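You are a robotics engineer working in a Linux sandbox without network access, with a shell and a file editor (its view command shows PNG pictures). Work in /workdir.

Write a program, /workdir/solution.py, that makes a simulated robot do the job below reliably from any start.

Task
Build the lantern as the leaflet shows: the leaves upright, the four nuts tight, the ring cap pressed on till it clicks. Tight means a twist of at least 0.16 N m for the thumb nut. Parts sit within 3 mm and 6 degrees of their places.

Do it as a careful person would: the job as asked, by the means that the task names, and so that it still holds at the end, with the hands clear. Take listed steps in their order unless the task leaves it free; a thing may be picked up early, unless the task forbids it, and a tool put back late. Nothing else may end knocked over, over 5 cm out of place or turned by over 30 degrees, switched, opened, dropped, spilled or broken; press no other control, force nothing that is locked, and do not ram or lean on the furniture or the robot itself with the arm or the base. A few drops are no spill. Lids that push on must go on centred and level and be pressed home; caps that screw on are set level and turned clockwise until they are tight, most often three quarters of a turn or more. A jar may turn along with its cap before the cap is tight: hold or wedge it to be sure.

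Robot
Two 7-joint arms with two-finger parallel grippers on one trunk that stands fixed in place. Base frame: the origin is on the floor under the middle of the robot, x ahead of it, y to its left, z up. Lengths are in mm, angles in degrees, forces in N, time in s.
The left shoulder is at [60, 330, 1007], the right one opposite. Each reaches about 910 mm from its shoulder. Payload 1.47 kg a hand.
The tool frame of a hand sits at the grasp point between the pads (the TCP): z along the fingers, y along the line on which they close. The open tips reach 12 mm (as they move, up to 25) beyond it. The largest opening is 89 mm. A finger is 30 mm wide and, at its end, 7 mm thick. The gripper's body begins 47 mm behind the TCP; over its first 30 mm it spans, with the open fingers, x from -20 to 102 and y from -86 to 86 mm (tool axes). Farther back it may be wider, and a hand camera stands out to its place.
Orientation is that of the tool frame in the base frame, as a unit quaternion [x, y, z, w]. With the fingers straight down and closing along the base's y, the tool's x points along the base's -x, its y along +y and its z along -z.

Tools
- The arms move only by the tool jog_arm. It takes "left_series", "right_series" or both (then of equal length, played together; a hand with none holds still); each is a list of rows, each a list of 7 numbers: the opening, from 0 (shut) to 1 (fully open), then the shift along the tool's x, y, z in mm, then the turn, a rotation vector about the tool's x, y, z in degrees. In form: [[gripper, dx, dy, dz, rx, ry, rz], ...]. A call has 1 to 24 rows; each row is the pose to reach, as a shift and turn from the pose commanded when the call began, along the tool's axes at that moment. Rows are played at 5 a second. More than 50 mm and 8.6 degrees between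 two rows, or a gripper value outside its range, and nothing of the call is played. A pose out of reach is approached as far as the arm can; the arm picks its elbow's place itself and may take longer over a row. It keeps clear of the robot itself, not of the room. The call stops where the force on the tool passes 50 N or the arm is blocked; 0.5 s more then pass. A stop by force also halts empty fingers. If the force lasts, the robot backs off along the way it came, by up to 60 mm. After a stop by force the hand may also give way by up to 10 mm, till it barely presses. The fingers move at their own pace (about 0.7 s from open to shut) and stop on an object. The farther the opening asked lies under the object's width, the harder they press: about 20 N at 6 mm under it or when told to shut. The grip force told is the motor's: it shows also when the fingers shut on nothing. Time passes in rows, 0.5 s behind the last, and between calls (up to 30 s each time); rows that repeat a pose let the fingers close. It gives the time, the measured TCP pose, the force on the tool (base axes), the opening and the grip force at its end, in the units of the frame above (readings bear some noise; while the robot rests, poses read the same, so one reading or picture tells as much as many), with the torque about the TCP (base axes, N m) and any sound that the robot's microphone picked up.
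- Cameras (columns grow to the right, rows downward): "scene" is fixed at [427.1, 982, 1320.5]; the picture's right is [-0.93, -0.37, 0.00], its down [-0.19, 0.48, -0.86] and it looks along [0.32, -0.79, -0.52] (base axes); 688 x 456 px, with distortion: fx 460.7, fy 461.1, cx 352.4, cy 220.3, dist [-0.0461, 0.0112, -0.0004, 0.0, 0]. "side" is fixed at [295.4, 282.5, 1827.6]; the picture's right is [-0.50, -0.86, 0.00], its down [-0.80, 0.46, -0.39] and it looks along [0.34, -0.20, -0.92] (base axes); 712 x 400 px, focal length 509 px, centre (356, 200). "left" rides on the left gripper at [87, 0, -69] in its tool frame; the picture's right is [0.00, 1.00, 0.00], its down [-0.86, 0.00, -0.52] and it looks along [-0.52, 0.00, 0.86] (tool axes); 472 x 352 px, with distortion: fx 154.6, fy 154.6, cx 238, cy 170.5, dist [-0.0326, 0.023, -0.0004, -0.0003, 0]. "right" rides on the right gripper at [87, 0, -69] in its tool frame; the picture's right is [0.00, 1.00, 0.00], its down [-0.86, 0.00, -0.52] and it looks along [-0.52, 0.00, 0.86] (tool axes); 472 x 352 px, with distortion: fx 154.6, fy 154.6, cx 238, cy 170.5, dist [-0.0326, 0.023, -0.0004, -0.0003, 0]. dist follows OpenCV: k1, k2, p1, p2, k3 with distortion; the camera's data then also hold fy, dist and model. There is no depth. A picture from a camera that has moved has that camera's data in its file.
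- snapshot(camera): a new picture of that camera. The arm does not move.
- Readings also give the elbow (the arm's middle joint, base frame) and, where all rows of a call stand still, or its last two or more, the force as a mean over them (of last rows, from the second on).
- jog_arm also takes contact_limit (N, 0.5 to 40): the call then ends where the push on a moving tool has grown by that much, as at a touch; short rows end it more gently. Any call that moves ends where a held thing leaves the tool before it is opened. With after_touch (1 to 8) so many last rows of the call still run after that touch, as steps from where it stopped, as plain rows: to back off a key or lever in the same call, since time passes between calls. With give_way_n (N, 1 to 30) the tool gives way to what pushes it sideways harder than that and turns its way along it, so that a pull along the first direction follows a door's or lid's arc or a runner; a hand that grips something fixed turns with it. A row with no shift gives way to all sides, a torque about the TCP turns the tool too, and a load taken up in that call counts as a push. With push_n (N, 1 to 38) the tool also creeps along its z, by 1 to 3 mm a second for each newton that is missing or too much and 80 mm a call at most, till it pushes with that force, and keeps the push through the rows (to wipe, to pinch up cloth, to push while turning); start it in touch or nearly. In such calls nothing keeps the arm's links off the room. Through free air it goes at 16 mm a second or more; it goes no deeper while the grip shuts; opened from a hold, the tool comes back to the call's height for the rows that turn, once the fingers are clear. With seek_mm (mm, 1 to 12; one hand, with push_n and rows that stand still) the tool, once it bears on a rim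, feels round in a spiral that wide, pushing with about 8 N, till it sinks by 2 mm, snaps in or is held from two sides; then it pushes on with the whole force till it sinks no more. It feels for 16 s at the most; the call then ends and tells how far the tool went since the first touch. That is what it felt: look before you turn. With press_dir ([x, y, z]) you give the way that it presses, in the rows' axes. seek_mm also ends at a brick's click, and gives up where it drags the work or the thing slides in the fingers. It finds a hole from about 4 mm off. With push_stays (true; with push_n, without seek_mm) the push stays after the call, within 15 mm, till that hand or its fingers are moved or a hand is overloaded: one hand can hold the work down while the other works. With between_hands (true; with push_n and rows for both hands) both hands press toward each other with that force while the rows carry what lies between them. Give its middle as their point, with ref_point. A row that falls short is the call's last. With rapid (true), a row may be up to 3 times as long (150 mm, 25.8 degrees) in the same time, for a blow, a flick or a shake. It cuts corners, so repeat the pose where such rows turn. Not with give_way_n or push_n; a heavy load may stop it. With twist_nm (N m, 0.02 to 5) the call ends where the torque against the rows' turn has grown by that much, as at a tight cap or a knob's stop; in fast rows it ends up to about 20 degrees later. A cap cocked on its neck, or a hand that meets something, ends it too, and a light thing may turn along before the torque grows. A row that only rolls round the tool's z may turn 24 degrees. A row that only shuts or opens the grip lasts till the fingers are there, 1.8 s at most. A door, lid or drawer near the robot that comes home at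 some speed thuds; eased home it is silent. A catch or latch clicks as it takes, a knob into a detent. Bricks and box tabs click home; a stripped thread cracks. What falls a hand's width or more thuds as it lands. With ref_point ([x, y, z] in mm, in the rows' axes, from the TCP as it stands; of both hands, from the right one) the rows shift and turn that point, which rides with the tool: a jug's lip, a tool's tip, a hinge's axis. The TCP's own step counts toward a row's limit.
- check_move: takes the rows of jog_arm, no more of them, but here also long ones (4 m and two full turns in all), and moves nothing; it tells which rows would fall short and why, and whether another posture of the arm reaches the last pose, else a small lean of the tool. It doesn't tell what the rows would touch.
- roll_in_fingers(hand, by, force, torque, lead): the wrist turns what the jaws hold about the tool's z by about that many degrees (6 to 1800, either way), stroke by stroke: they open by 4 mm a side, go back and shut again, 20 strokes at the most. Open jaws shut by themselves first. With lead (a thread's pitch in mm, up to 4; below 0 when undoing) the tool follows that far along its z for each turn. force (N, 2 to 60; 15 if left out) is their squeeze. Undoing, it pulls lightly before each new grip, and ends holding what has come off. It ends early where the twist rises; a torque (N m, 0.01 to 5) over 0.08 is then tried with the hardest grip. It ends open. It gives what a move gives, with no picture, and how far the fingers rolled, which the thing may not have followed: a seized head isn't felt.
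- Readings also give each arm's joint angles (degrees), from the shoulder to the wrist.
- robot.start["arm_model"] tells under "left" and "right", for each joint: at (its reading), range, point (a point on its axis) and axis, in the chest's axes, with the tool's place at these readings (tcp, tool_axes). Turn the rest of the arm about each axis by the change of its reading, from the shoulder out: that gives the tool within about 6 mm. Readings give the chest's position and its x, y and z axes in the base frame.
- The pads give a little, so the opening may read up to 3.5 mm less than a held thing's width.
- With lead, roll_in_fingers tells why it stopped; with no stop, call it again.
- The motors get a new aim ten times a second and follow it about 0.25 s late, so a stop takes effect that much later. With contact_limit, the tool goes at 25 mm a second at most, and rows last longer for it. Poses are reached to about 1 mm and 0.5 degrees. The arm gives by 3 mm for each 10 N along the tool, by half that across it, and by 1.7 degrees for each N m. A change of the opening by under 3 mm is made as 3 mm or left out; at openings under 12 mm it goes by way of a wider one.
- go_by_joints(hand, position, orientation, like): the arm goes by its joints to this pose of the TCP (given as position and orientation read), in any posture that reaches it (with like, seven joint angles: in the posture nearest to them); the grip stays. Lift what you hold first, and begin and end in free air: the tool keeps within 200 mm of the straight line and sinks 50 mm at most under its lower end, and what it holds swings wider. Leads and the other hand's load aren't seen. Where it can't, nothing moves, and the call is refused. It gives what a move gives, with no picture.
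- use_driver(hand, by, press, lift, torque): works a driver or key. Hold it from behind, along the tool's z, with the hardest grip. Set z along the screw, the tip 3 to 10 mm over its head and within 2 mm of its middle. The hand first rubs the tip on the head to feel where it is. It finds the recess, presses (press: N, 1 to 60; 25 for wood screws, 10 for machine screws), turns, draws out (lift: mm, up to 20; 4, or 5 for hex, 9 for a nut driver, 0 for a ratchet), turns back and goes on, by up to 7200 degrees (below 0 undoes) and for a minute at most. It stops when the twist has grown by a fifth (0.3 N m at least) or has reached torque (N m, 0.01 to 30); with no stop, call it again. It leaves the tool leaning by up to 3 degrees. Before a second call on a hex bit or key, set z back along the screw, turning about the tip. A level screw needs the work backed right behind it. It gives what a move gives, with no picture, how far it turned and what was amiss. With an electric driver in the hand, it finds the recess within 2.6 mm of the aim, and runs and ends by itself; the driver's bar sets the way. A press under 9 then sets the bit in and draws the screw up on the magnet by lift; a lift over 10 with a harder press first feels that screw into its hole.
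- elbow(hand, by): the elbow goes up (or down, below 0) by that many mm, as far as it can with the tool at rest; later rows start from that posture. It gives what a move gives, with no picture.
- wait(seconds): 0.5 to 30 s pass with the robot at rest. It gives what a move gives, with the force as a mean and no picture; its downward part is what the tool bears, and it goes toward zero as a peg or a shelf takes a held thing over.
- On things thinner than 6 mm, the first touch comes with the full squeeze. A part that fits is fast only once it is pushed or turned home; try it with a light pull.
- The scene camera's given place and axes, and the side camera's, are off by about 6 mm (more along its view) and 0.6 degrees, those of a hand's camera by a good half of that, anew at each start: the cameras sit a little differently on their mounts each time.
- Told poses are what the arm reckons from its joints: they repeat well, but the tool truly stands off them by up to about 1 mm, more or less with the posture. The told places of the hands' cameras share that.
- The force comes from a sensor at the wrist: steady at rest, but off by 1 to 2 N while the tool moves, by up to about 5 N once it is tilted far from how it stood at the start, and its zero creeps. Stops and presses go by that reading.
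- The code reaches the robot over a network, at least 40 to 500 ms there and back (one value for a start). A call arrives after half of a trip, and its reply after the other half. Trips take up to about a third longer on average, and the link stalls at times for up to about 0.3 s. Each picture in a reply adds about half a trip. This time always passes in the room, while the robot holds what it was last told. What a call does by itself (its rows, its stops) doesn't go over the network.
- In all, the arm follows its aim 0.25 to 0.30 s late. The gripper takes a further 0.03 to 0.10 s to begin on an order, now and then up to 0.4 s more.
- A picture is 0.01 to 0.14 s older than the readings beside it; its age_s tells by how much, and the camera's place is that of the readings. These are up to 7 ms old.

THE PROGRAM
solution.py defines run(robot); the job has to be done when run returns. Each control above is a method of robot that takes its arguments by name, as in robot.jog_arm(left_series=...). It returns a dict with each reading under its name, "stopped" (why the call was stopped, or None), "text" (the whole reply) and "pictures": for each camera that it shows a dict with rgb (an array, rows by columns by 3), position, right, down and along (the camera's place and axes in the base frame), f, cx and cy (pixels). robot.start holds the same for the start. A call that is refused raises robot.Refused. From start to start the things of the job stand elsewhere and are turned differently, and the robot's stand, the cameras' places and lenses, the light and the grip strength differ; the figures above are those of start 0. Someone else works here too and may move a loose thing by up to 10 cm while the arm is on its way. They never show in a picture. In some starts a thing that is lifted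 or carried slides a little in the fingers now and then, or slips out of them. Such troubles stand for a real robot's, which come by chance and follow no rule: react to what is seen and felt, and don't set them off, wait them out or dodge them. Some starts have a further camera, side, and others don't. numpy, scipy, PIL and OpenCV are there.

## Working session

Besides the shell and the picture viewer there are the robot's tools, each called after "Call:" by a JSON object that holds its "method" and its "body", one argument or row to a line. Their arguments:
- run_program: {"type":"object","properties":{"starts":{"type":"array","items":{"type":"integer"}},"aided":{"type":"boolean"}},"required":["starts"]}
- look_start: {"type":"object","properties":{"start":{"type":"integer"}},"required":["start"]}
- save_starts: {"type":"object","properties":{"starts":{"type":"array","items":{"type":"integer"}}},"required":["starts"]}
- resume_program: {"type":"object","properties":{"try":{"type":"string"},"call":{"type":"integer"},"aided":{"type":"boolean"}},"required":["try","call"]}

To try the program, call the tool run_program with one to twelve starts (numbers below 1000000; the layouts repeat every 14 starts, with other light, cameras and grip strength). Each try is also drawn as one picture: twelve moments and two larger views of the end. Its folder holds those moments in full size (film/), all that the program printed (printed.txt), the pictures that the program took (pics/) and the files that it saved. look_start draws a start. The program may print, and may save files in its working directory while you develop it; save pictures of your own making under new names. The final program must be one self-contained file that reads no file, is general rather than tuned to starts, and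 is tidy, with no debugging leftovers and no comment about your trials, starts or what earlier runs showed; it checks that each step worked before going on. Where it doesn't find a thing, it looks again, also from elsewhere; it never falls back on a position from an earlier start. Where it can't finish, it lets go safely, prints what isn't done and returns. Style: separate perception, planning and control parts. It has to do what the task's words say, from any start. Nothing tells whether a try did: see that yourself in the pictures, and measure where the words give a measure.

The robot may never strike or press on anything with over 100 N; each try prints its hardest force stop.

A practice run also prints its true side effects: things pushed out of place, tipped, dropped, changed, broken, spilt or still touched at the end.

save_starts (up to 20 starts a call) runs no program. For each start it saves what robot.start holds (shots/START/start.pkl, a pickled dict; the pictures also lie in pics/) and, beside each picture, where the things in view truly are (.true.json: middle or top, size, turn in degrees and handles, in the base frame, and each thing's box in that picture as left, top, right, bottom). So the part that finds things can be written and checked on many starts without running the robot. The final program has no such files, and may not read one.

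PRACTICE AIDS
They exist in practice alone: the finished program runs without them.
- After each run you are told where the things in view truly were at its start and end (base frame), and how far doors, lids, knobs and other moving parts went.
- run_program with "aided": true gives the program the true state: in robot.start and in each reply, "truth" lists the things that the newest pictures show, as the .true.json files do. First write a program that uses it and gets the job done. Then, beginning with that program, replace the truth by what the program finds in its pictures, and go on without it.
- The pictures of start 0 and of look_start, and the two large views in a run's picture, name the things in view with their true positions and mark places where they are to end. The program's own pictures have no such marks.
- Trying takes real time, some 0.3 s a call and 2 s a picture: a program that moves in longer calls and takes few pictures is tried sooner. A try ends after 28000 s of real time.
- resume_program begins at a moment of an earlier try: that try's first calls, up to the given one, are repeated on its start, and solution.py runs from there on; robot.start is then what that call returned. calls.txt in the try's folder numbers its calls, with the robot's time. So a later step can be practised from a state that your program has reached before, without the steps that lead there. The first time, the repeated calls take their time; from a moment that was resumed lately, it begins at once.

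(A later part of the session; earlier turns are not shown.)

Call:
{"method": "run_program", "body": {
  "starts": [138,139,140,141,142,143,144,145,146,147,148,149]
}}

```text
start 138: the program ran to its end; ended at 4331 s after 1489 calls; force stops 0; side effects: ln cap on the floor; picture: runs/037_start138/film.png
truly, at the start (base frame, mm): lantern base middle [692.0, 63.0, 822.0], turned -98.0 degrees; candle dish middle [851.0, 144.0, 750.0], turned -71.0 degrees; lantern candle middle [577.0, 233.0, 778.0], turned 31.0 degrees; corner post middle [647.0, -315.0, 808.0], turned 65.0 degrees; leaf pane middle [689.0, 352.0, 805.0], turned -1.0 degrees; corner post middle [619.0, -375.0, 808.0], turned 65.0 degrees; leaf pane middle [689.0, 304.0, 805.0], turned -1.0 degrees; corner post middle [714.0, -346.0, 808.0], turned 65.0 degrees; leaf pane middle [688.0, 256.0, 805.0], turned -1.0 degrees; corner post middle [686.0, -406.0, 808.0], turned 65.0 degrees; leaf pane middle [687.0, 208.0, 805.0], turned -1.0 degrees; lantern roof middle [630.0, -170.0, 774.0], turned -90.0 degrees; ring cap middle [768.0, 439.0, 767.0], turned -12.0 degrees; thumb nut middle [516.0, -110.0, 748.0], turned -59.0 degrees; thumb nut middle [829.0, -34.0, 748.0], turned -49.0 degrees; thumb nut middle [542.0, -3.0, 748.0], turned 116.0 degrees
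truly, at the end (base frame, mm): lantern base middle [574.0, 66.0, 822.0], turned -120.0 degrees; candle dish middle [574.0, 66.0, 767.0], turned -82.0 degrees; lantern candle middle [574.0, 66.0, 799.0], turned 158.0 degrees; corner post middle [494.0, 45.0, 819.0], turned -31.0 degrees; leaf pane middle [603.0, 117.0, 821.0], turned -30.0 degrees; corner post middle [553.0, 146.0, 819.0], turned -119.0 degrees; leaf pane middle [545.0, 15.0, 821.0], turned -30.0 degrees; corner post middle [595.0, -13.0, 819.0], turned 60.0 degrees; leaf pane middle [625.0, 38.0, 821.0], turned 60.0 degrees; corner post middle [653.0, 87.0, 819.0], turned 150.0 degrees; leaf pane middle [523.0, 95.0, 821.0], turned 60.0 degrees; lantern roof middle [573.0, 67.0, 916.0], turned -30.0 degrees; ring cap middle [365.0, 428.0, 18.0], turned -126.0 degrees; thumb nut middle [553.0, 146.0, 899.0], turned -54.0 degrees; thumb nut middle [595.0, -13.0, 899.0], turned -67.0 degrees; thumb nut middle [495.0, 45.0, 899.0], turned 104.0 degrees
Looking again, since the dish has left the fingers.
Looking again, since the candle has left the fingers.
Looking again, since the post has left the fingers.
Looking again, since the post has left the fingers.
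Looking again, since the nut has left the fingers.
Looking again, since the left hand didn't get where it was sent (stopped in row 5 (left hand): the held thing left the tool; the commanded pose is now the measured one).
Looking again, since no cap is to be found.
Looking again, since no cap is to be found.
Looking again, since no cap is to be found.
Looking again, since no cap is to be found.
Stopped: no cap is to be found. Not mounted: 1 x cap.

start 139: the program did not end by itself; ended at 345 s after 141 calls; force stops 0; side effects: none; picture: runs/037_start139/film.png
truly, at the start (base frame, mm): lantern base middle [830.0, 13.0, 822.0], turned 129.0 degrees; candle dish middle [594.0, 23.0, 750.0], turned -85.0 degrees; lantern candle middle [633.0, 332.0, 778.0], turned 174.0 degrees; corner post middle [586.0, -398.0, 808.0], turned 102.0 degrees; leaf pane middle [776.0, 370.0, 805.0], turned -13.0 degrees; corner post middle [600.0, -463.0, 808.0], turned 102.0 degrees; leaf pane middle [765.0, 323.0, 805.0], turned -13.0 degrees; corner post middle [659.0, -383.0, 808.0], turned 102.0 degrees; leaf pane middle [754.0, 276.0, 805.0], turned -13.0 degrees; corner post middle [672.0, -448.0, 808.0], turned 102.0 degrees; leaf pane middle [744.0, 230.0, 805.0], turned -13.0 degrees; lantern roof middle [697.0, -211.0, 774.0], turned -102.0 degrees; ring cap middle [672.0, 467.0, 767.0], turned 153.0 degrees; thumb nut middle [634.0, 178.0, 748.0], turned 145.0 degrees; thumb nut middle [685.0, 32.0, 748.0], turned 167.0 degrees; thumb nut middle [585.0, 103.0, 748.0], turned -75.0 degrees
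truly, at the end (base frame, mm): lantern base middle [599.0, 98.0, 822.0], turned 118.0 degrees; candle dish middle [586.0, 434.0, 750.0], turned -55.0 degrees; lantern candle middle [633.0, 332.0, 778.0], turned 174.0 degrees; corner post middle [586.0, -398.0, 808.0], turned 102.0 degrees; leaf pane middle [776.0, 370.0, 805.0], turned -13.0 degrees; corner post middle [600.0, -463.0, 808.0], turned 102.0 degrees; leaf pane middle [765.0, 323.0, 805.0], turned -13.0 degrees; corner post middle [659.0, -383.0, 808.0], turned 102.0 degrees; leaf pane middle [754.0, 276.0, 805.0], turned -13.0 degrees; corner post middle [672.0, -448.0, 808.0], turned 102.0 degrees; leaf pane middle [744.0, 230.0, 805.0], turned -13.0 degrees; lantern roof middle [697.0, -211.0, 774.0], turned -102.0 degrees; ring cap middle [672.0, 467.0, 767.0], turned 153.0 degrees; thumb nut middle [599.0, -75.0, 748.0], turned 129.0 degrees; thumb nut middle [570.0, 240.0, 748.0], turned -59.0 degrees; thumb nut middle [571.0, 285.0, 748.0], turned -148.0 degrees

start 140: the program ran to its end; ended at 2626 s after 769 calls; force stops 0; side effects: none; picture: runs/037_start140/film.png
truly, at the start (base frame, mm): lantern base middle [777.0, 70.0, 822.0], turned 174.0 degrees; candle dish middle [630.0, 553.0, 750.0], turned 82.0 degrees; lantern candle middle [540.0, 83.0, 778.0], turned -55.0 degrees; corner post middle [597.0, -260.0, 808.0], turned 68.0 degrees; leaf pane middle [697.0, 452.0, 805.0], turned -3.0 degrees; corner post middle [572.0, -321.0, 808.0], turned 68.0 degrees; leaf pane middle [694.0, 404.0, 805.0], turned -3.0 degrees; corner post middle [665.0, -288.0, 808.0], turned 68.0 degrees; leaf pane middle [691.0, 356.0, 805.0], turned -3.0 degrees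; corner post middle [641.0, -349.0, 808.0], turned 68.0 degrees; leaf pane middle [688.0, 308.0, 805.0], turned -3.0 degrees; lantern roof middle [638.0, -131.0, 774.0], turned -93.0 degrees; ring cap middle [732.0, 220.0, 767.0], turned 34.0 degrees; thumb nut middle [860.0, 219.0, 748.0], turned -4.0 degrees; thumb nut middle [581.0, 206.0, 748.0], turned 79.0 degrees; thumb nut middle [605.0, 32.0, 748.0], turned 179.0 degrees
truly, at the end (base frame, mm): lantern base middle [598.0, 129.0, 822.0], turned 130.0 degrees; candle dish middle [598.0, 129.0, 767.0], turned 17.0 degrees; lantern candle middle [597.0, 130.0, 799.0], turned -75.0 degrees; corner post middle [591.0, 47.0, 819.0], turned 40.0 degrees; leaf pane middle [561.0, 173.0, 821.0], turned 40.0 degrees; corner post middle [680.0, 122.0, 819.0], turned 131.0 degrees; leaf pane middle [636.0, 84.0, 821.0], turned 40.0 degrees; corner post middle [517.0, 136.0, 819.0], turned -51.0 degrees; leaf pane middle [554.0, 91.0, 821.0], turned -50.0 degrees; corner post middle [605.0, 211.0, 819.0], turned -140.0 degrees; leaf pane middle [642.0, 166.0, 821.0], turned -50.0 degrees; lantern roof middle [599.0, 129.0, 916.0], turned -50.0 degrees; ring cap middle [599.0, 129.0, 969.0], turned -49.0 degrees; thumb nut middle [680.0, 122.0, 899.0], turned 7.0 degrees; thumb nut middle [517.0, 136.0, 899.0], turned -107.0 degrees; thumb nut middle [605.0, 211.0, 899.0], turned 164.0 degrees
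The lantern is built.

start 141: the program ran to its end; ended at 2812 s after 870 calls; force stops 0; side effects: none; picture: runs/037_start141/film.png
truly, at the start (base frame, mm): lantern base middle [716.0, 207.0, 822.0], turned -170.0 degrees; candle dish middle [616.0, 603.0, 750.0], turned -146.0 degrees; lantern candle middle [510.0, 205.0, 778.0], turned -144.0 degrees; corner post middle [686.0, -229.0, 808.0], turned 103.0 degrees; leaf pane middle [736.0, 563.0, 805.0], turned 3.0 degrees; corner post middle [701.0, -293.0, 808.0], turned 103.0 degrees; leaf pane middle [738.0, 515.0, 805.0], turned 3.0 degrees; corner post middle [758.0, -212.0, 808.0], turned 103.0 degrees; leaf pane middle [740.0, 467.0, 805.0], turned 3.0 degrees; corner post middle [773.0, -277.0, 808.0], turned 103.0 degrees; leaf pane middle [742.0, 419.0, 805.0], turned 3.0 degrees; lantern roof middle [741.0, -65.0, 774.0], turned -96.0 degrees; ring cap middle [551.0, 500.0, 767.0], turned 60.0 degrees; thumb nut middle [588.0, 291.0, 748.0], turned -49.0 degrees; thumb nut middle [599.0, 139.0, 748.0], turned -95.0 degrees; thumb nut middle [553.0, 118.0, 748.0], turned 99.0 degrees
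truly, at the end (base frame, mm): lantern base middle [581.0, 151.0, 822.0], turned 171.0 degrees; candle dish middle [581.0, 152.0, 767.0], turned 176.0 degrees; lantern candle middle [582.0, 152.0, 799.0], turned -19.0 degrees; corner post middle [515.0, 103.0, 819.0], turned -10.0 degrees; leaf pane middle [573.0, 93.0, 821.0], turned -9.0 degrees; corner post middle [533.0, 218.0, 819.0], turned -98.0 degrees; leaf pane middle [590.0, 209.0, 821.0], turned -9.0 degrees; corner post middle [630.0, 85.0, 819.0], turned 82.0 degrees; leaf pane middle [639.0, 143.0, 821.0], turned -99.0 degrees; corner post middle [647.0, 200.0, 819.0], turned 171.0 degrees; leaf pane middle [524.0, 161.0, 821.0], turned -99.0 degrees; lantern roof middle [582.0, 151.0, 916.0], turned -98.0 degrees; ring cap middle [582.0, 151.0, 969.0], turned -9.0 degrees; thumb nut middle [630.0, 85.0, 899.0], turned -175.0 degrees; thumb nut middle [532.0, 217.0, 899.0], turned 36.0 degrees; thumb nut middle [515.0, 103.0, 899.0], turned 54.0 degrees
Looking again, since the candle isn't where it was.
Looking again, since the pane isn't where it was.
The lantern is built.

start 142: the program ran to its end; ended at 3803 s after 1156 calls; force stops 0; side effects: none; picture: runs/037_start142/film.png
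truly, at the start (base frame, mm): lantern base middle [795.0, -19.0, 822.0], turned 47.0 degrees; candle dish middle [634.0, 96.0, 750.0], turned -124.0 degrees; lantern candle middle [579.0, 283.0, 778.0], turned -100.0 degrees; corner post middle [577.0, -408.0, 808.0], turned 115.0 degrees; leaf pane middle [689.0, 365.0, 805.0], turned 12.0 degrees; corner post middle [605.0, -468.0, 808.0], turned 115.0 degrees; leaf pane middle [699.0, 318.0, 805.0], turned 12.0 degrees; corner post middle [643.0, -377.0, 808.0], turned 115.0 degrees; leaf pane middle [710.0, 271.0, 805.0], turned 12.0 degrees; corner post middle [672.0, -436.0, 808.0], turned 115.0 degrees; leaf pane middle [720.0, 224.0, 805.0], turned 12.0 degrees; lantern roof middle [590.0, -207.0, 774.0], turned -91.0 degrees; ring cap middle [569.0, 373.0, 767.0], turned 173.0 degrees; thumb nut middle [517.0, -33.0, 748.0], turned 109.0 degrees; thumb nut middle [655.0, 22.0, 748.0], turned 151.0 degrees; thumb nut middle [532.0, 75.0, 748.0], turned 102.0 degrees
truly, at the end (base frame, mm): lantern base middle [583.0, 54.0, 822.0], turned 30.0 degrees; candle dish middle [583.0, 54.0, 767.0], turned -168.0 degrees; lantern candle middle [582.0, 54.0, 799.0], turned -25.0 degrees; corner post middle [562.0, -25.0, 819.0], turned 30.0 degrees; leaf pane middle [533.0, 25.0, 821.0], turned -60.0 degrees; corner post middle [662.0, 33.0, 819.0], turned 120.0 degrees; leaf pane middle [633.0, 83.0, 821.0], turned -60.0 degrees; corner post middle [504.0, 75.0, 819.0], turned -59.0 degrees; leaf pane middle [554.0, 104.0, 821.0], turned 30.0 degrees; corner post middle [604.0, 133.0, 819.0], turned -150.0 degrees; leaf pane middle [612.0, 4.0, 821.0], turned 30.0 degrees; lantern roof middle [584.0,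 53.0, 916.0], turned -60.0 degrees; ring cap middle [584.0, 53.0, 969.0], turned 119.0 degrees; thumb nut middle [662.0, 33.0, 899.0], turned -105.0 degrees; thumb nut middle [562.0, -26.0, 899.0], turned 37.0 degrees; thumb nut middle [504.0, 75.0, 899.0], turned 74.0 degrees
Looking again, since the nut has left the fingers.
Looking again, since the nut has left the fingers.
The lantern is built.

start 143: the program ran to its end; ended at 2668 s after 829 calls; force stops 0; side effects: none; picture: runs/037_start143/film.png
truly, at the start (base frame, mm): lantern base middle [752.0, 56.0, 822.0], turned 45.0 degrees; candle dish middle [567.0, 81.0, 750.0], turned -83.0 degrees; lantern candle middle [599.0, 147.0, 778.0], turned 1.0 degrees; corner post middle [614.0, -376.0, 808.0], turned 86.0 degrees; leaf pane middle [683.0, 369.0, 805.0], turned -1.0 degrees; corner post middle [609.0, -442.0, 808.0], turned 86.0 degrees; leaf pane middle [682.0, 321.0, 805.0], turned -1.0 degrees; corner post middle [688.0, -381.0, 808.0], turned 86.0 degrees; leaf pane middle [682.0, 273.0, 805.0], turned -1.0 degrees; corner post middle [683.0, -447.0, 808.0], turned 86.0 degrees; leaf pane middle [681.0, 225.0, 805.0], turned -1.0 degrees; lantern roof middle [620.0, -233.0, 774.0], turned -83.0 degrees; ring cap middle [557.0, 340.0, 767.0], turned 76.0 degrees; thumb nut middle [577.0, -45.0, 748.0], turned 65.0 degrees; thumb nut middle [536.0, -112.0, 748.0], turned -54.0 degrees; thumb nut middle [645.0, -90.0, 748.0], turned -104.0 degrees
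truly, at the end (base frame, mm): lantern base middle [589.0, 48.0, 822.0], turned 48.0 degrees; candle dish middle [589.0, 47.0, 767.0], turned -34.0 degrees; lantern candle middle [589.0, 47.0, 799.0], turned -41.0 degrees; corner post middle [507.0, 43.0, 819.0], turned -42.0 degrees; leaf pane middle [551.0, 4.0, 821.0], turned -42.0 degrees; corner post middle [584.0, 130.0, 819.0], turned -132.0 degrees; leaf pane middle [545.0, 86.0, 821.0], turned 48.0 degrees; corner post middle [594.0, -34.0, 819.0], turned 49.0 degrees; leaf pane middle [633.0, 10.0, 821.0], turned 48.0 degrees; corner post middle [671.0, 53.0, 819.0], turned 139.0 degrees; leaf pane middle [628.0, 90.0, 821.0], turned -41.0 degrees; lantern roof middle [589.0, 47.0, 916.0], turned -42.0 degrees; ring cap middle [589.0, 47.0, 969.0], turned 48.0 degrees; thumb nut middle [594.0, -34.0, 899.0], turned 45.0 degrees; thumb nut middle [584.0, 130.0, 899.0], turned -75.0 degrees; thumb nut middle [671.0, 53.0, 899.0], turned -93.0 degrees
The lantern is built.

start 144: the program ran to its end; ended at 2628 s after 801 calls; force stops 0; side effects: none; picture: runs/037_start144/film.png
truly, at the start (base frame, mm): lantern base middle [787.0, 30.0, 822.0], turned -33.0 degrees; candle dish middle [511.0, 160.0, 750.0], turned 10.0 degrees; lantern candle middle [708.0, 453.0, 778.0], turned 122.0 degrees; corner post middle [617.0, -406.0, 808.0], turned 99.0 degrees; leaf pane middle [671.0, 346.0, 805.0], turned -11.0 degrees; corner post middle [627.0, -471.0, 808.0], turned 99.0 degrees; leaf pane middle [662.0, 299.0, 805.0], turned -11.0 degrees; corner post middle [690.0, -395.0, 808.0], turned 99.0 degrees; leaf pane middle [653.0, 252.0, 805.0], turned -11.0 degrees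; corner post middle [700.0, -460.0, 808.0], turned 99.0 degrees; leaf pane middle [643.0, 205.0, 805.0], turned -11.0 degrees; lantern roof middle [596.0, -224.0, 774.0], turned -89.0 degrees; ring cap middle [564.0, 520.0, 767.0], turned 99.0 degrees; thumb nut middle [610.0, 27.0, 748.0], turned 142.0 degrees; thumb nut middle [537.0, 41.0, 748.0], turned -133.0 degrees; thumb nut middle [759.0, -134.0, 748.0], turned 56.0 degrees
truly, at the end (base frame, mm): lantern base middle [572.0, 33.0, 822.0], turned -42.0 degrees; candle dish middle [573.0, 34.0, 767.0], turned -17.0 degrees; lantern candle middle [574.0, 33.0, 799.0], turned 66.0 degrees; corner post middle [577.0, -49.0, 819.0], turned 48.0 degrees; leaf pane middle [612.0, 77.0, 821.0], turned -42.0 degrees; corner post middle [568.0, 115.0, 819.0], turned -130.0 degrees; leaf pane middle [615.0, -6.0, 821.0], turned 48.0 degrees; corner post middle [490.0, 28.0, 819.0], turned -42.0 degrees; leaf pane middle [529.0, 71.0, 821.0], turned 48.0 degrees; corner post middle [654.0, 38.0, 819.0], turned 137.0 degrees; leaf pane middle [533.0, -10.0, 821.0], turned -42.0 degrees; lantern roof middle [572.0, 33.0, 916.0], turned -42.0 degrees; ring cap middle [572.0, 33.0, 969.0], turned 47.0 degrees; thumb nut middle [577.0, -49.0, 899.0], turned 110.0 degrees; thumb nut middle [568.0, 115.0, 899.0], turned 110.0 degrees; thumb nut middle [654.0, 38.0, 899.0], turned 48.0 degrees
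The lantern is built.

start 145: the program ran to its end; ended at 3236 s after 1112 calls; force stops 0; side effects: none; picture: runs/037_start145/film.png
truly, at the start (base frame, mm): lantern base middle [708.0, 77.0, 822.0], turned 16.0 degrees; candle dish middle [881.0, 159.0, 750.0], turned -74.0 degrees; lantern candle middle [531.0, 595.0, 778.0], turned 158.0 degrees; corner post middle [682.0, -272.0, 808.0], turned 54.0 degrees; leaf pane middle [601.0, 439.0, 805.0], turned -6.0 degrees; corner post middle [643.0, -325.0, 808.0], turned 54.0 degrees; leaf pane middle [596.0, 391.0, 805.0], turned -6.0 degrees; corner post middle [741.0, -316.0, 808.0], turned 54.0 degrees; leaf pane middle [591.0, 344.0, 805.0], turned -6.0 degrees; corner post middle [702.0, -369.0, 808.0], turned 54.0 degrees; leaf pane middle [586.0, 296.0, 805.0], turned -6.0 degrees; lantern roof middle [624.0, -132.0, 774.0], turned -95.0 degrees; ring cap middle [614.0, 544.0, 767.0], turned -163.0 degrees; thumb nut middle [721.0, 362.0, 748.0], turned -53.0 degrees; thumb nut middle [533.0, 112.0, 748.0], turned 93.0 degrees; thumb nut middle [527.0, 9.0, 748.0], turned -23.0 degrees
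truly, at the end (base frame, mm): lantern base middle [595.0, 109.0, 822.0], turned 23.0 degrees; candle dish middle [595.0, 108.0, 767.0], turned -171.0 degrees; lantern candle middle [596.0, 109.0, 799.0], turned 62.0 degrees; corner post middle [518.0, 140.0, 819.0], turned -67.0 degrees; leaf pane middle [648.0, 132.0, 821.0], turned -67.0 degrees; corner post middle [625.0, 185.0, 819.0], turned -157.0 degrees; leaf pane middle [541.0, 87.0, 821.0], turned -67.0 degrees; corner post middle [671.0, 78.0, 819.0], turned 113.0 degrees; leaf pane middle [618.0, 55.0, 821.0], turned 23.0 degrees; corner post middle [564.0, 33.0, 819.0], turned 23.0 degrees; leaf pane middle [572.0, 162.0, 821.0], turned 23.0 degrees; lantern roof middle [595.0, 109.0, 916.0], turned -67.0 degrees; ring cap middle [595.0, 109.0, 969.0], turned 110.0 degrees; thumb nut middle [564.0, 33.0, 899.0], turned -134.0 degrees; thumb nut middle [519.0, 139.0, 899.0], turned 98.0 degrees; thumb nut middle [625.0, 185.0, 899.0], turned -52.0 degrees
Looking again, since the nut has left the fingers.
The lantern is built.

start 146: the program ran to its end; ended at 2989 s after 841 calls; force stops 0; side effects: none; picture: runs/037_start146/film.png
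truly, at the start (base frame, mm): lantern base middle [726.0, 140.0, 822.0], turned -74.0 degrees; candle dish middle [638.0, 295.0, 750.0], turned 79.0 degrees; lantern candle middle [565.0, 483.0, 778.0], turned -20.0 degrees; corner post middle [607.0, -240.0, 808.0], turned 96.0 degrees; leaf pane middle [679.0, 523.0, 805.0], turned 31.0 degrees; corner post middle [614.0, -305.0, 808.0], turned 96.0 degrees; leaf pane middle [703.0, 482.0, 805.0], turned 31.0 degrees; corner post middle [680.0, -232.0, 808.0], turned 96.0 degrees; leaf pane middle [728.0, 441.0, 805.0], turned 31.0 degrees; corner post middle [687.0, -298.0, 808.0], turned 96.0 degrees; leaf pane middle [753.0, 399.0, 805.0], turned 31.0 degrees; lantern roof middle [676.0, -98.0, 774.0], turned 82.0 degrees; ring cap middle [565.0, 629.0, 767.0], turned -81.0 degrees; thumb nut middle [508.0, 528.0, 748.0], turned -2.0 degrees; thumb nut middle [537.0, 227.0, 748.0], turned -57.0 degrees; thumb nut middle [570.0, 157.0, 748.0], turned 118.0 degrees
truly, at the end (base frame, mm): lantern base middle [592.0, 180.0, 822.0], turned -69.0 degrees; candle dish middle [591.0, 181.0, 767.0], turned 99.0 degrees; lantern candle middle [592.0, 181.0, 799.0], turned -74.0 degrees; corner post middle [625.0, 255.0, 819.0], turned -160.0 degrees; leaf pane middle [538.0, 161.0, 821.0], turned -69.0 degrees; corner post middle [558.0, 105.0, 819.0], turned 22.0 degrees; leaf pane middle [646.0, 201.0, 821.0], turned -69.0 degrees; corner post middle [667.0, 147.0, 819.0], turned 110.0 degrees; leaf pane middle [613.0, 127.0, 821.0], turned 21.0 degrees; corner post middle [517.0, 214.0, 819.0], turned -69.0 degrees; leaf pane middle [572.0, 235.0, 821.0], turned 21.0 degrees; lantern roof middle [592.0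, 181.0, 916.0], turned 111.0 degrees; ring cap middle [592.0, 181.0, 969.0], turned -159.0 degrees; thumb nut middle [517.0, 214.0, 899.0], turned -82.0 degrees; thumb nut middle [667.0, 146.0, 899.0], turned -82.0 degrees; thumb nut middle [625.0, 255.0, 899.0], turned 124.0 degrees
Looking again, since the nut isn't where it was.
The lantern is built.

start 147: the program ran to its end; ended at 3592 s after 1253 calls; force stops 0; side effects: none; picture: runs/037_start147/film.png
truly, at the start (base frame, mm): lantern base middle [596.0, -64.0, 822.0], turned 166.0 degrees; candle dish middle [735.0, 649.0, 750.0], turned 121.0 degrees; lantern candle middle [767.0, 238.0, 778.0], turned 160.0 degrees; corner post middle [655.0, -220.0, 808.0], turned 58.0 degrees; leaf pane middle [680.0, 511.0, 805.0], turned 0.0 degrees; corner post middle [620.0, -276.0, 808.0], turned 58.0 degrees; leaf pane middle [680.0, 463.0, 805.0], turned 0.0 degrees; corner post middle [718.0, -259.0, 808.0], turned 58.0 degrees; leaf pane middle [680.0, 415.0, 805.0], turned 0.0 degrees; corner post middle [683.0, -315.0, 808.0], turned 58.0 degrees; leaf pane middle [680.0, 367.0, 805.0], turned 0.0 degrees; lantern roof middle [843.0, -38.0, 774.0], turned -55.0 degrees; ring cap middle [537.0, 398.0, 767.0], turned 50.0 degrees; thumb nut middle [592.0, 90.0, 748.0], turned 27.0 degrees; thumb nut middle [705.0, 240.0, 748.0], turned 62.0 degrees; thumb nut middle [550.0, 320.0, 748.0], turned 6.0 degrees
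truly, at the end (base frame, mm): lantern base middle [549.0, -53.0, 822.0], turned 177.0 degrees; candle dish middle [550.0, -54.0, 767.0], turned 92.0 degrees; lantern candle middle [549.0, -54.0, 799.0], turned 153.0 degrees; corner post middle [494.0, 7.0, 819.0], turned -93.0 degrees; leaf pane middle [552.0, 5.0, 821.0], turned -3.0 degrees; corner post middle [610.0, 2.0, 819.0], turned 178.0 degrees; leaf pane middle [491.0, -50.0, 821.0], turned -93.0 degrees; corner post middle [488.0, -109.0, 819.0], turned -3.0 degrees; leaf pane middle [546.0, -112.0, 821.0], turned -3.0 degrees; corner post middle [604.0, -114.0, 819.0], turned 89.0 degrees; leaf pane middle [607.0, -56.0, 821.0], turned -93.0 degrees; lantern roof middle [550.0, -53.0, 916.0], turned -3.0 degrees; ring cap middle [550.0, -53.0, 969.0], turned -3.0 degrees; thumb nut middle [604.0, -114.0, 899.0], turned -90.0 degrees; thumb nut middle [494.0, 7.0, 899.0], turned -2.0 degrees; thumb nut middle [610.0, 2.0, 899.0], turned 141.0 degrees
Looking again, since the nut has left the fingers.
Looking again, since the cap doesn't go into its place.
The lantern is built.

start 148: the program ran to its end; ended at 2747 s after 860 calls; force stops 0; side effects: none; picture: runs/037_start148/film.png
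truly, at the start (base frame, mm): lantern base middle [877.0, 54.0, 822.0], turned -40.0 degrees; candle dish middle [592.0, 205.0, 750.0], turned -100.0 degrees; lantern candle middle [613.0, 282.0, 778.0], turned 0.0 degrees; corner post middle [596.0, -376.0, 808.0], turned 80.0 degrees; leaf pane middle [735.0, 362.0, 805.0], turned 7.0 degrees; corner post middle [585.0, -441.0, 808.0], turned 80.0 degrees; leaf pane middle [741.0, 314.0, 805.0], turned 7.0 degrees; corner post middle [669.0, -389.0, 808.0], turned 80.0 degrees; leaf pane middle [747.0, 267.0, 805.0], turned 7.0 degrees; corner post middle [657.0, -454.0, 808.0], turned 80.0 degrees; leaf pane middle [753.0, 219.0, 805.0], turned 7.0 degrees; lantern roof middle [675.0, -211.0, 774.0], turned -179.0 degrees; ring cap middle [623.0, 441.0, 767.0], turned 90.0 degrees; thumb nut middle [685.0, -38.0, 748.0], turned 13.0 degrees; thumb nut middle [624.0, 126.0, 748.0], turned -47.0 degrees; thumb nut middle [715.0, 25.0, 748.0], turned 49.0 degrees
truly, at the end (base frame, mm): lantern base middle [609.0, 106.0, 822.0], turned -47.0 degrees; candle dish middle [608.0, 106.0, 767.0], turned -72.0 degrees; lantern candle middle [609.0, 106.0, 799.0], turned 88.0 degrees; corner post middle [606.0, 24.0, 819.0], turned 44.0 degrees; leaf pane middle [652.0, 146.0, 822.0], turned -47.0 degrees; corner post middle [612.0, 188.0, 819.0], turned -137.0 degrees; leaf pane middle [566.0, 67.0, 821.0], turned -47.0 degrees; corner post middle [527.0, 109.0, 819.0], turned -46.0 degrees; leaf pane middle [570.0, 149.0, 821.0], turned 43.0 degrees; corner post middle [691.0, 103.0, 819.0], turned 133.0 degrees; leaf pane middle [649.0, 64.0, 821.0], turned 43.0 degrees; lantern roof middle [609.0, 106.0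, 916.0], turned -137.0 degrees; ring cap middle [609.0, 106.0, 969.0], turned 40.0 degrees; thumb nut middle [606.0, 24.0, 899.0], turned -69.0 degrees; thumb nut middle [612.0, 188.0, 899.0], turned -81.0 degrees; thumb nut middle [527.0, 109.0, 899.0], turned 41.0 degrees
The lantern is built.

start 149: the program ran to its end; ended at 3747 s after 1005 calls; force stops 0; side effects: none; picture: runs/037_start149/film.png
truly, at the start (base frame, mm): lantern base middle [680.0, 128.0, 822.0], turned 170.0 degrees; candle dish middle [570.0, 307.0, 750.0], turned -91.0 degrees; lantern candle middle [672.0, 622.0, 778.0], turned 160.0 degrees; corner post middle [699.0, -246.0, 808.0], turned 114.0 degrees; leaf pane middle [672.0, 544.0, 805.0], turned 0.0 degrees; corner post middle [726.0, -306.0, 808.0], turned 114.0 degrees; leaf pane middle [671.0, 496.0, 805.0], turned 0.0 degrees; corner post middle [766.0, -216.0, 808.0], turned 114.0 degrees; leaf pane middle [671.0, 448.0, 805.0], turned 0.0 degrees; corner post middle [793.0, -276.0, 808.0], turned 114.0 degrees; leaf pane middle [671.0, 400.0, 805.0], turned 0.0 degrees; lantern roof middle [740.0, -66.0, 774.0], turned -85.0 degrees; ring cap middle [559.0, 444.0, 767.0], turned 16.0 degrees; thumb nut middle [655.0, 326.0, 748.0], turned -30.0 degrees; thumb nut middle [548.0, 188.0, 748.0], turned 27.0 degrees; thumb nut middle [761.0, 249.0, 748.0], turned -79.0 degrees
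truly, at the end (base frame, mm): lantern base middle [591.0, 150.0, 822.0], turned -170.0 degrees; candle dish middle [591.0, 151.0, 767.0], turned -80.0 degrees; lantern candle middle [591.0, 151.0, 799.0], turned 127.0 degrees; corner post middle [545.0, 83.0, 819.0], turned 9.0 degrees; leaf pane middle [580.0, 207.0, 821.0], turned 10.0 degrees; corner post middle [659.0, 103.0, 819.0], turned 101.0 degrees; leaf pane middle [602.0, 93.0, 821.0], turned 10.0 degrees; corner post middle [638.0, 217.0, 819.0], turned -170.0 degrees; leaf pane middle [649.0, 160.0, 821.0], turned -80.0 degrees; corner post middle [524.0, 197.0, 819.0], turned -80.0 degrees; leaf pane middle [534.0, 140.0, 821.0], turned -80.0 degrees; lantern roof middle [592.0, 150.0, 916.0], turned -79.0 degrees; ring cap middle [592.0, 150.0, 969.0], turned 11.0 degrees; thumb nut middle [638.0, 218.0, 899.0], turned -137.0 degrees; thumb nut middle [524.0, 197.0, 899.0], turned 35.0 degrees; thumb nut middle [659.0, 104.0, 899.0], turned 108.0 degrees
Looking again, since the nut has left the fingers.
Looking again, since the pane isn't where it was.
Looking again, since the nut isn't where it was.
Looking again, since the nut has left the fingers.
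The lantern is built.
```

```bash
cd /workdir; ls -la runs/037_start139; cat runs/037_start139/printed.txt; tail -32 runs/037_start139/calls.txt; ls runs/037_start139/pics | grep png | sort -n | tail -14; for s in 128 129 132 135 136 137; do echo "== $s"; ls runs/036_start$s; tail -n 2 runs/036_start$s/calls.txt 2>/dev/null; cat runs/036_start$s/printed.txt 2>/dev/null | tail -3; done; free -m
```

```text
total 1524
drwxr-xr-x   4 agent agent    4096 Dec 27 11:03 .
drwxr-xr-x 134 agent agent    4096 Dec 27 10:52 ..
-rw-r--r--   1 agent agent    2720 Jan  1  1970 calls.txt
drwxr-xr-x   2 agent agent    4096 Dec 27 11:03 film
-rw-r--r--   1 agent agent 1395819 Jan  1  1970 film.png
drwxr-xr-x   2 agent agent    4096 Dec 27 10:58 pics
-rw-r--r--   1 agent agent       0 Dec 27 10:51 printed.txt
-rw-r--r--   1 agent agent  139660 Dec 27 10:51 solution.py
110 296.9 s jog_arm
111 297.7 s jog_arm
112 299.0 s jog_arm
113 300.6 s jog_arm
114 301.7 s wait
115 302.8 s wait
116 307.0 s jog_arm
117 308.1 s go_by_joints
118 309.8 s jog_arm
119 309.9 s snapshot
120 312.9 s jog_arm
121 313.0 s snapshot
122 315.3 s jog_arm
123 315.4 s snapshot
124 318.3 s jog_arm
125 318.6 s snapshot
126 321.8 s jog_arm
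127 321.9 s snapshot
128 324.8 s jog_arm
129 326.2 s go_by_joints
130 328.8 s jog_arm
131 328.9 s snapshot
132 332.0 s jog_arm
133 332.1 s snapshot
134 334.3 s jog_arm
135 334.4 s snapshot
136 337.3 s jog_arm
137 337.4 s snapshot
138 340.7 s jog_arm
139 340.8 s snapshot
140 344.1 s jog_arm
141 345.0 s go_by_joints
069_left.png
090_left.png
111_left.png
129_left.png
146_right.png
149_right.png
151_right.png
153_right.png
155_right.png
159_left.png
162_left.png
164_left.png
166_left.png
168_left.png
== 128
pics
printed.txt
solution.py
== 129
pics
printed.txt
solution.py
== 132
pics
printed.txt
solution.py
== 135
pics
printed.txt
solution.py
== 136
pics
printed.txt
solution.py
== 137
pics
printed.txt
solution.py
               total        used        free      shared  buff/cache   available
Mem:            3984         381        3398          13         451        3603
Swap:              0           0           0
```

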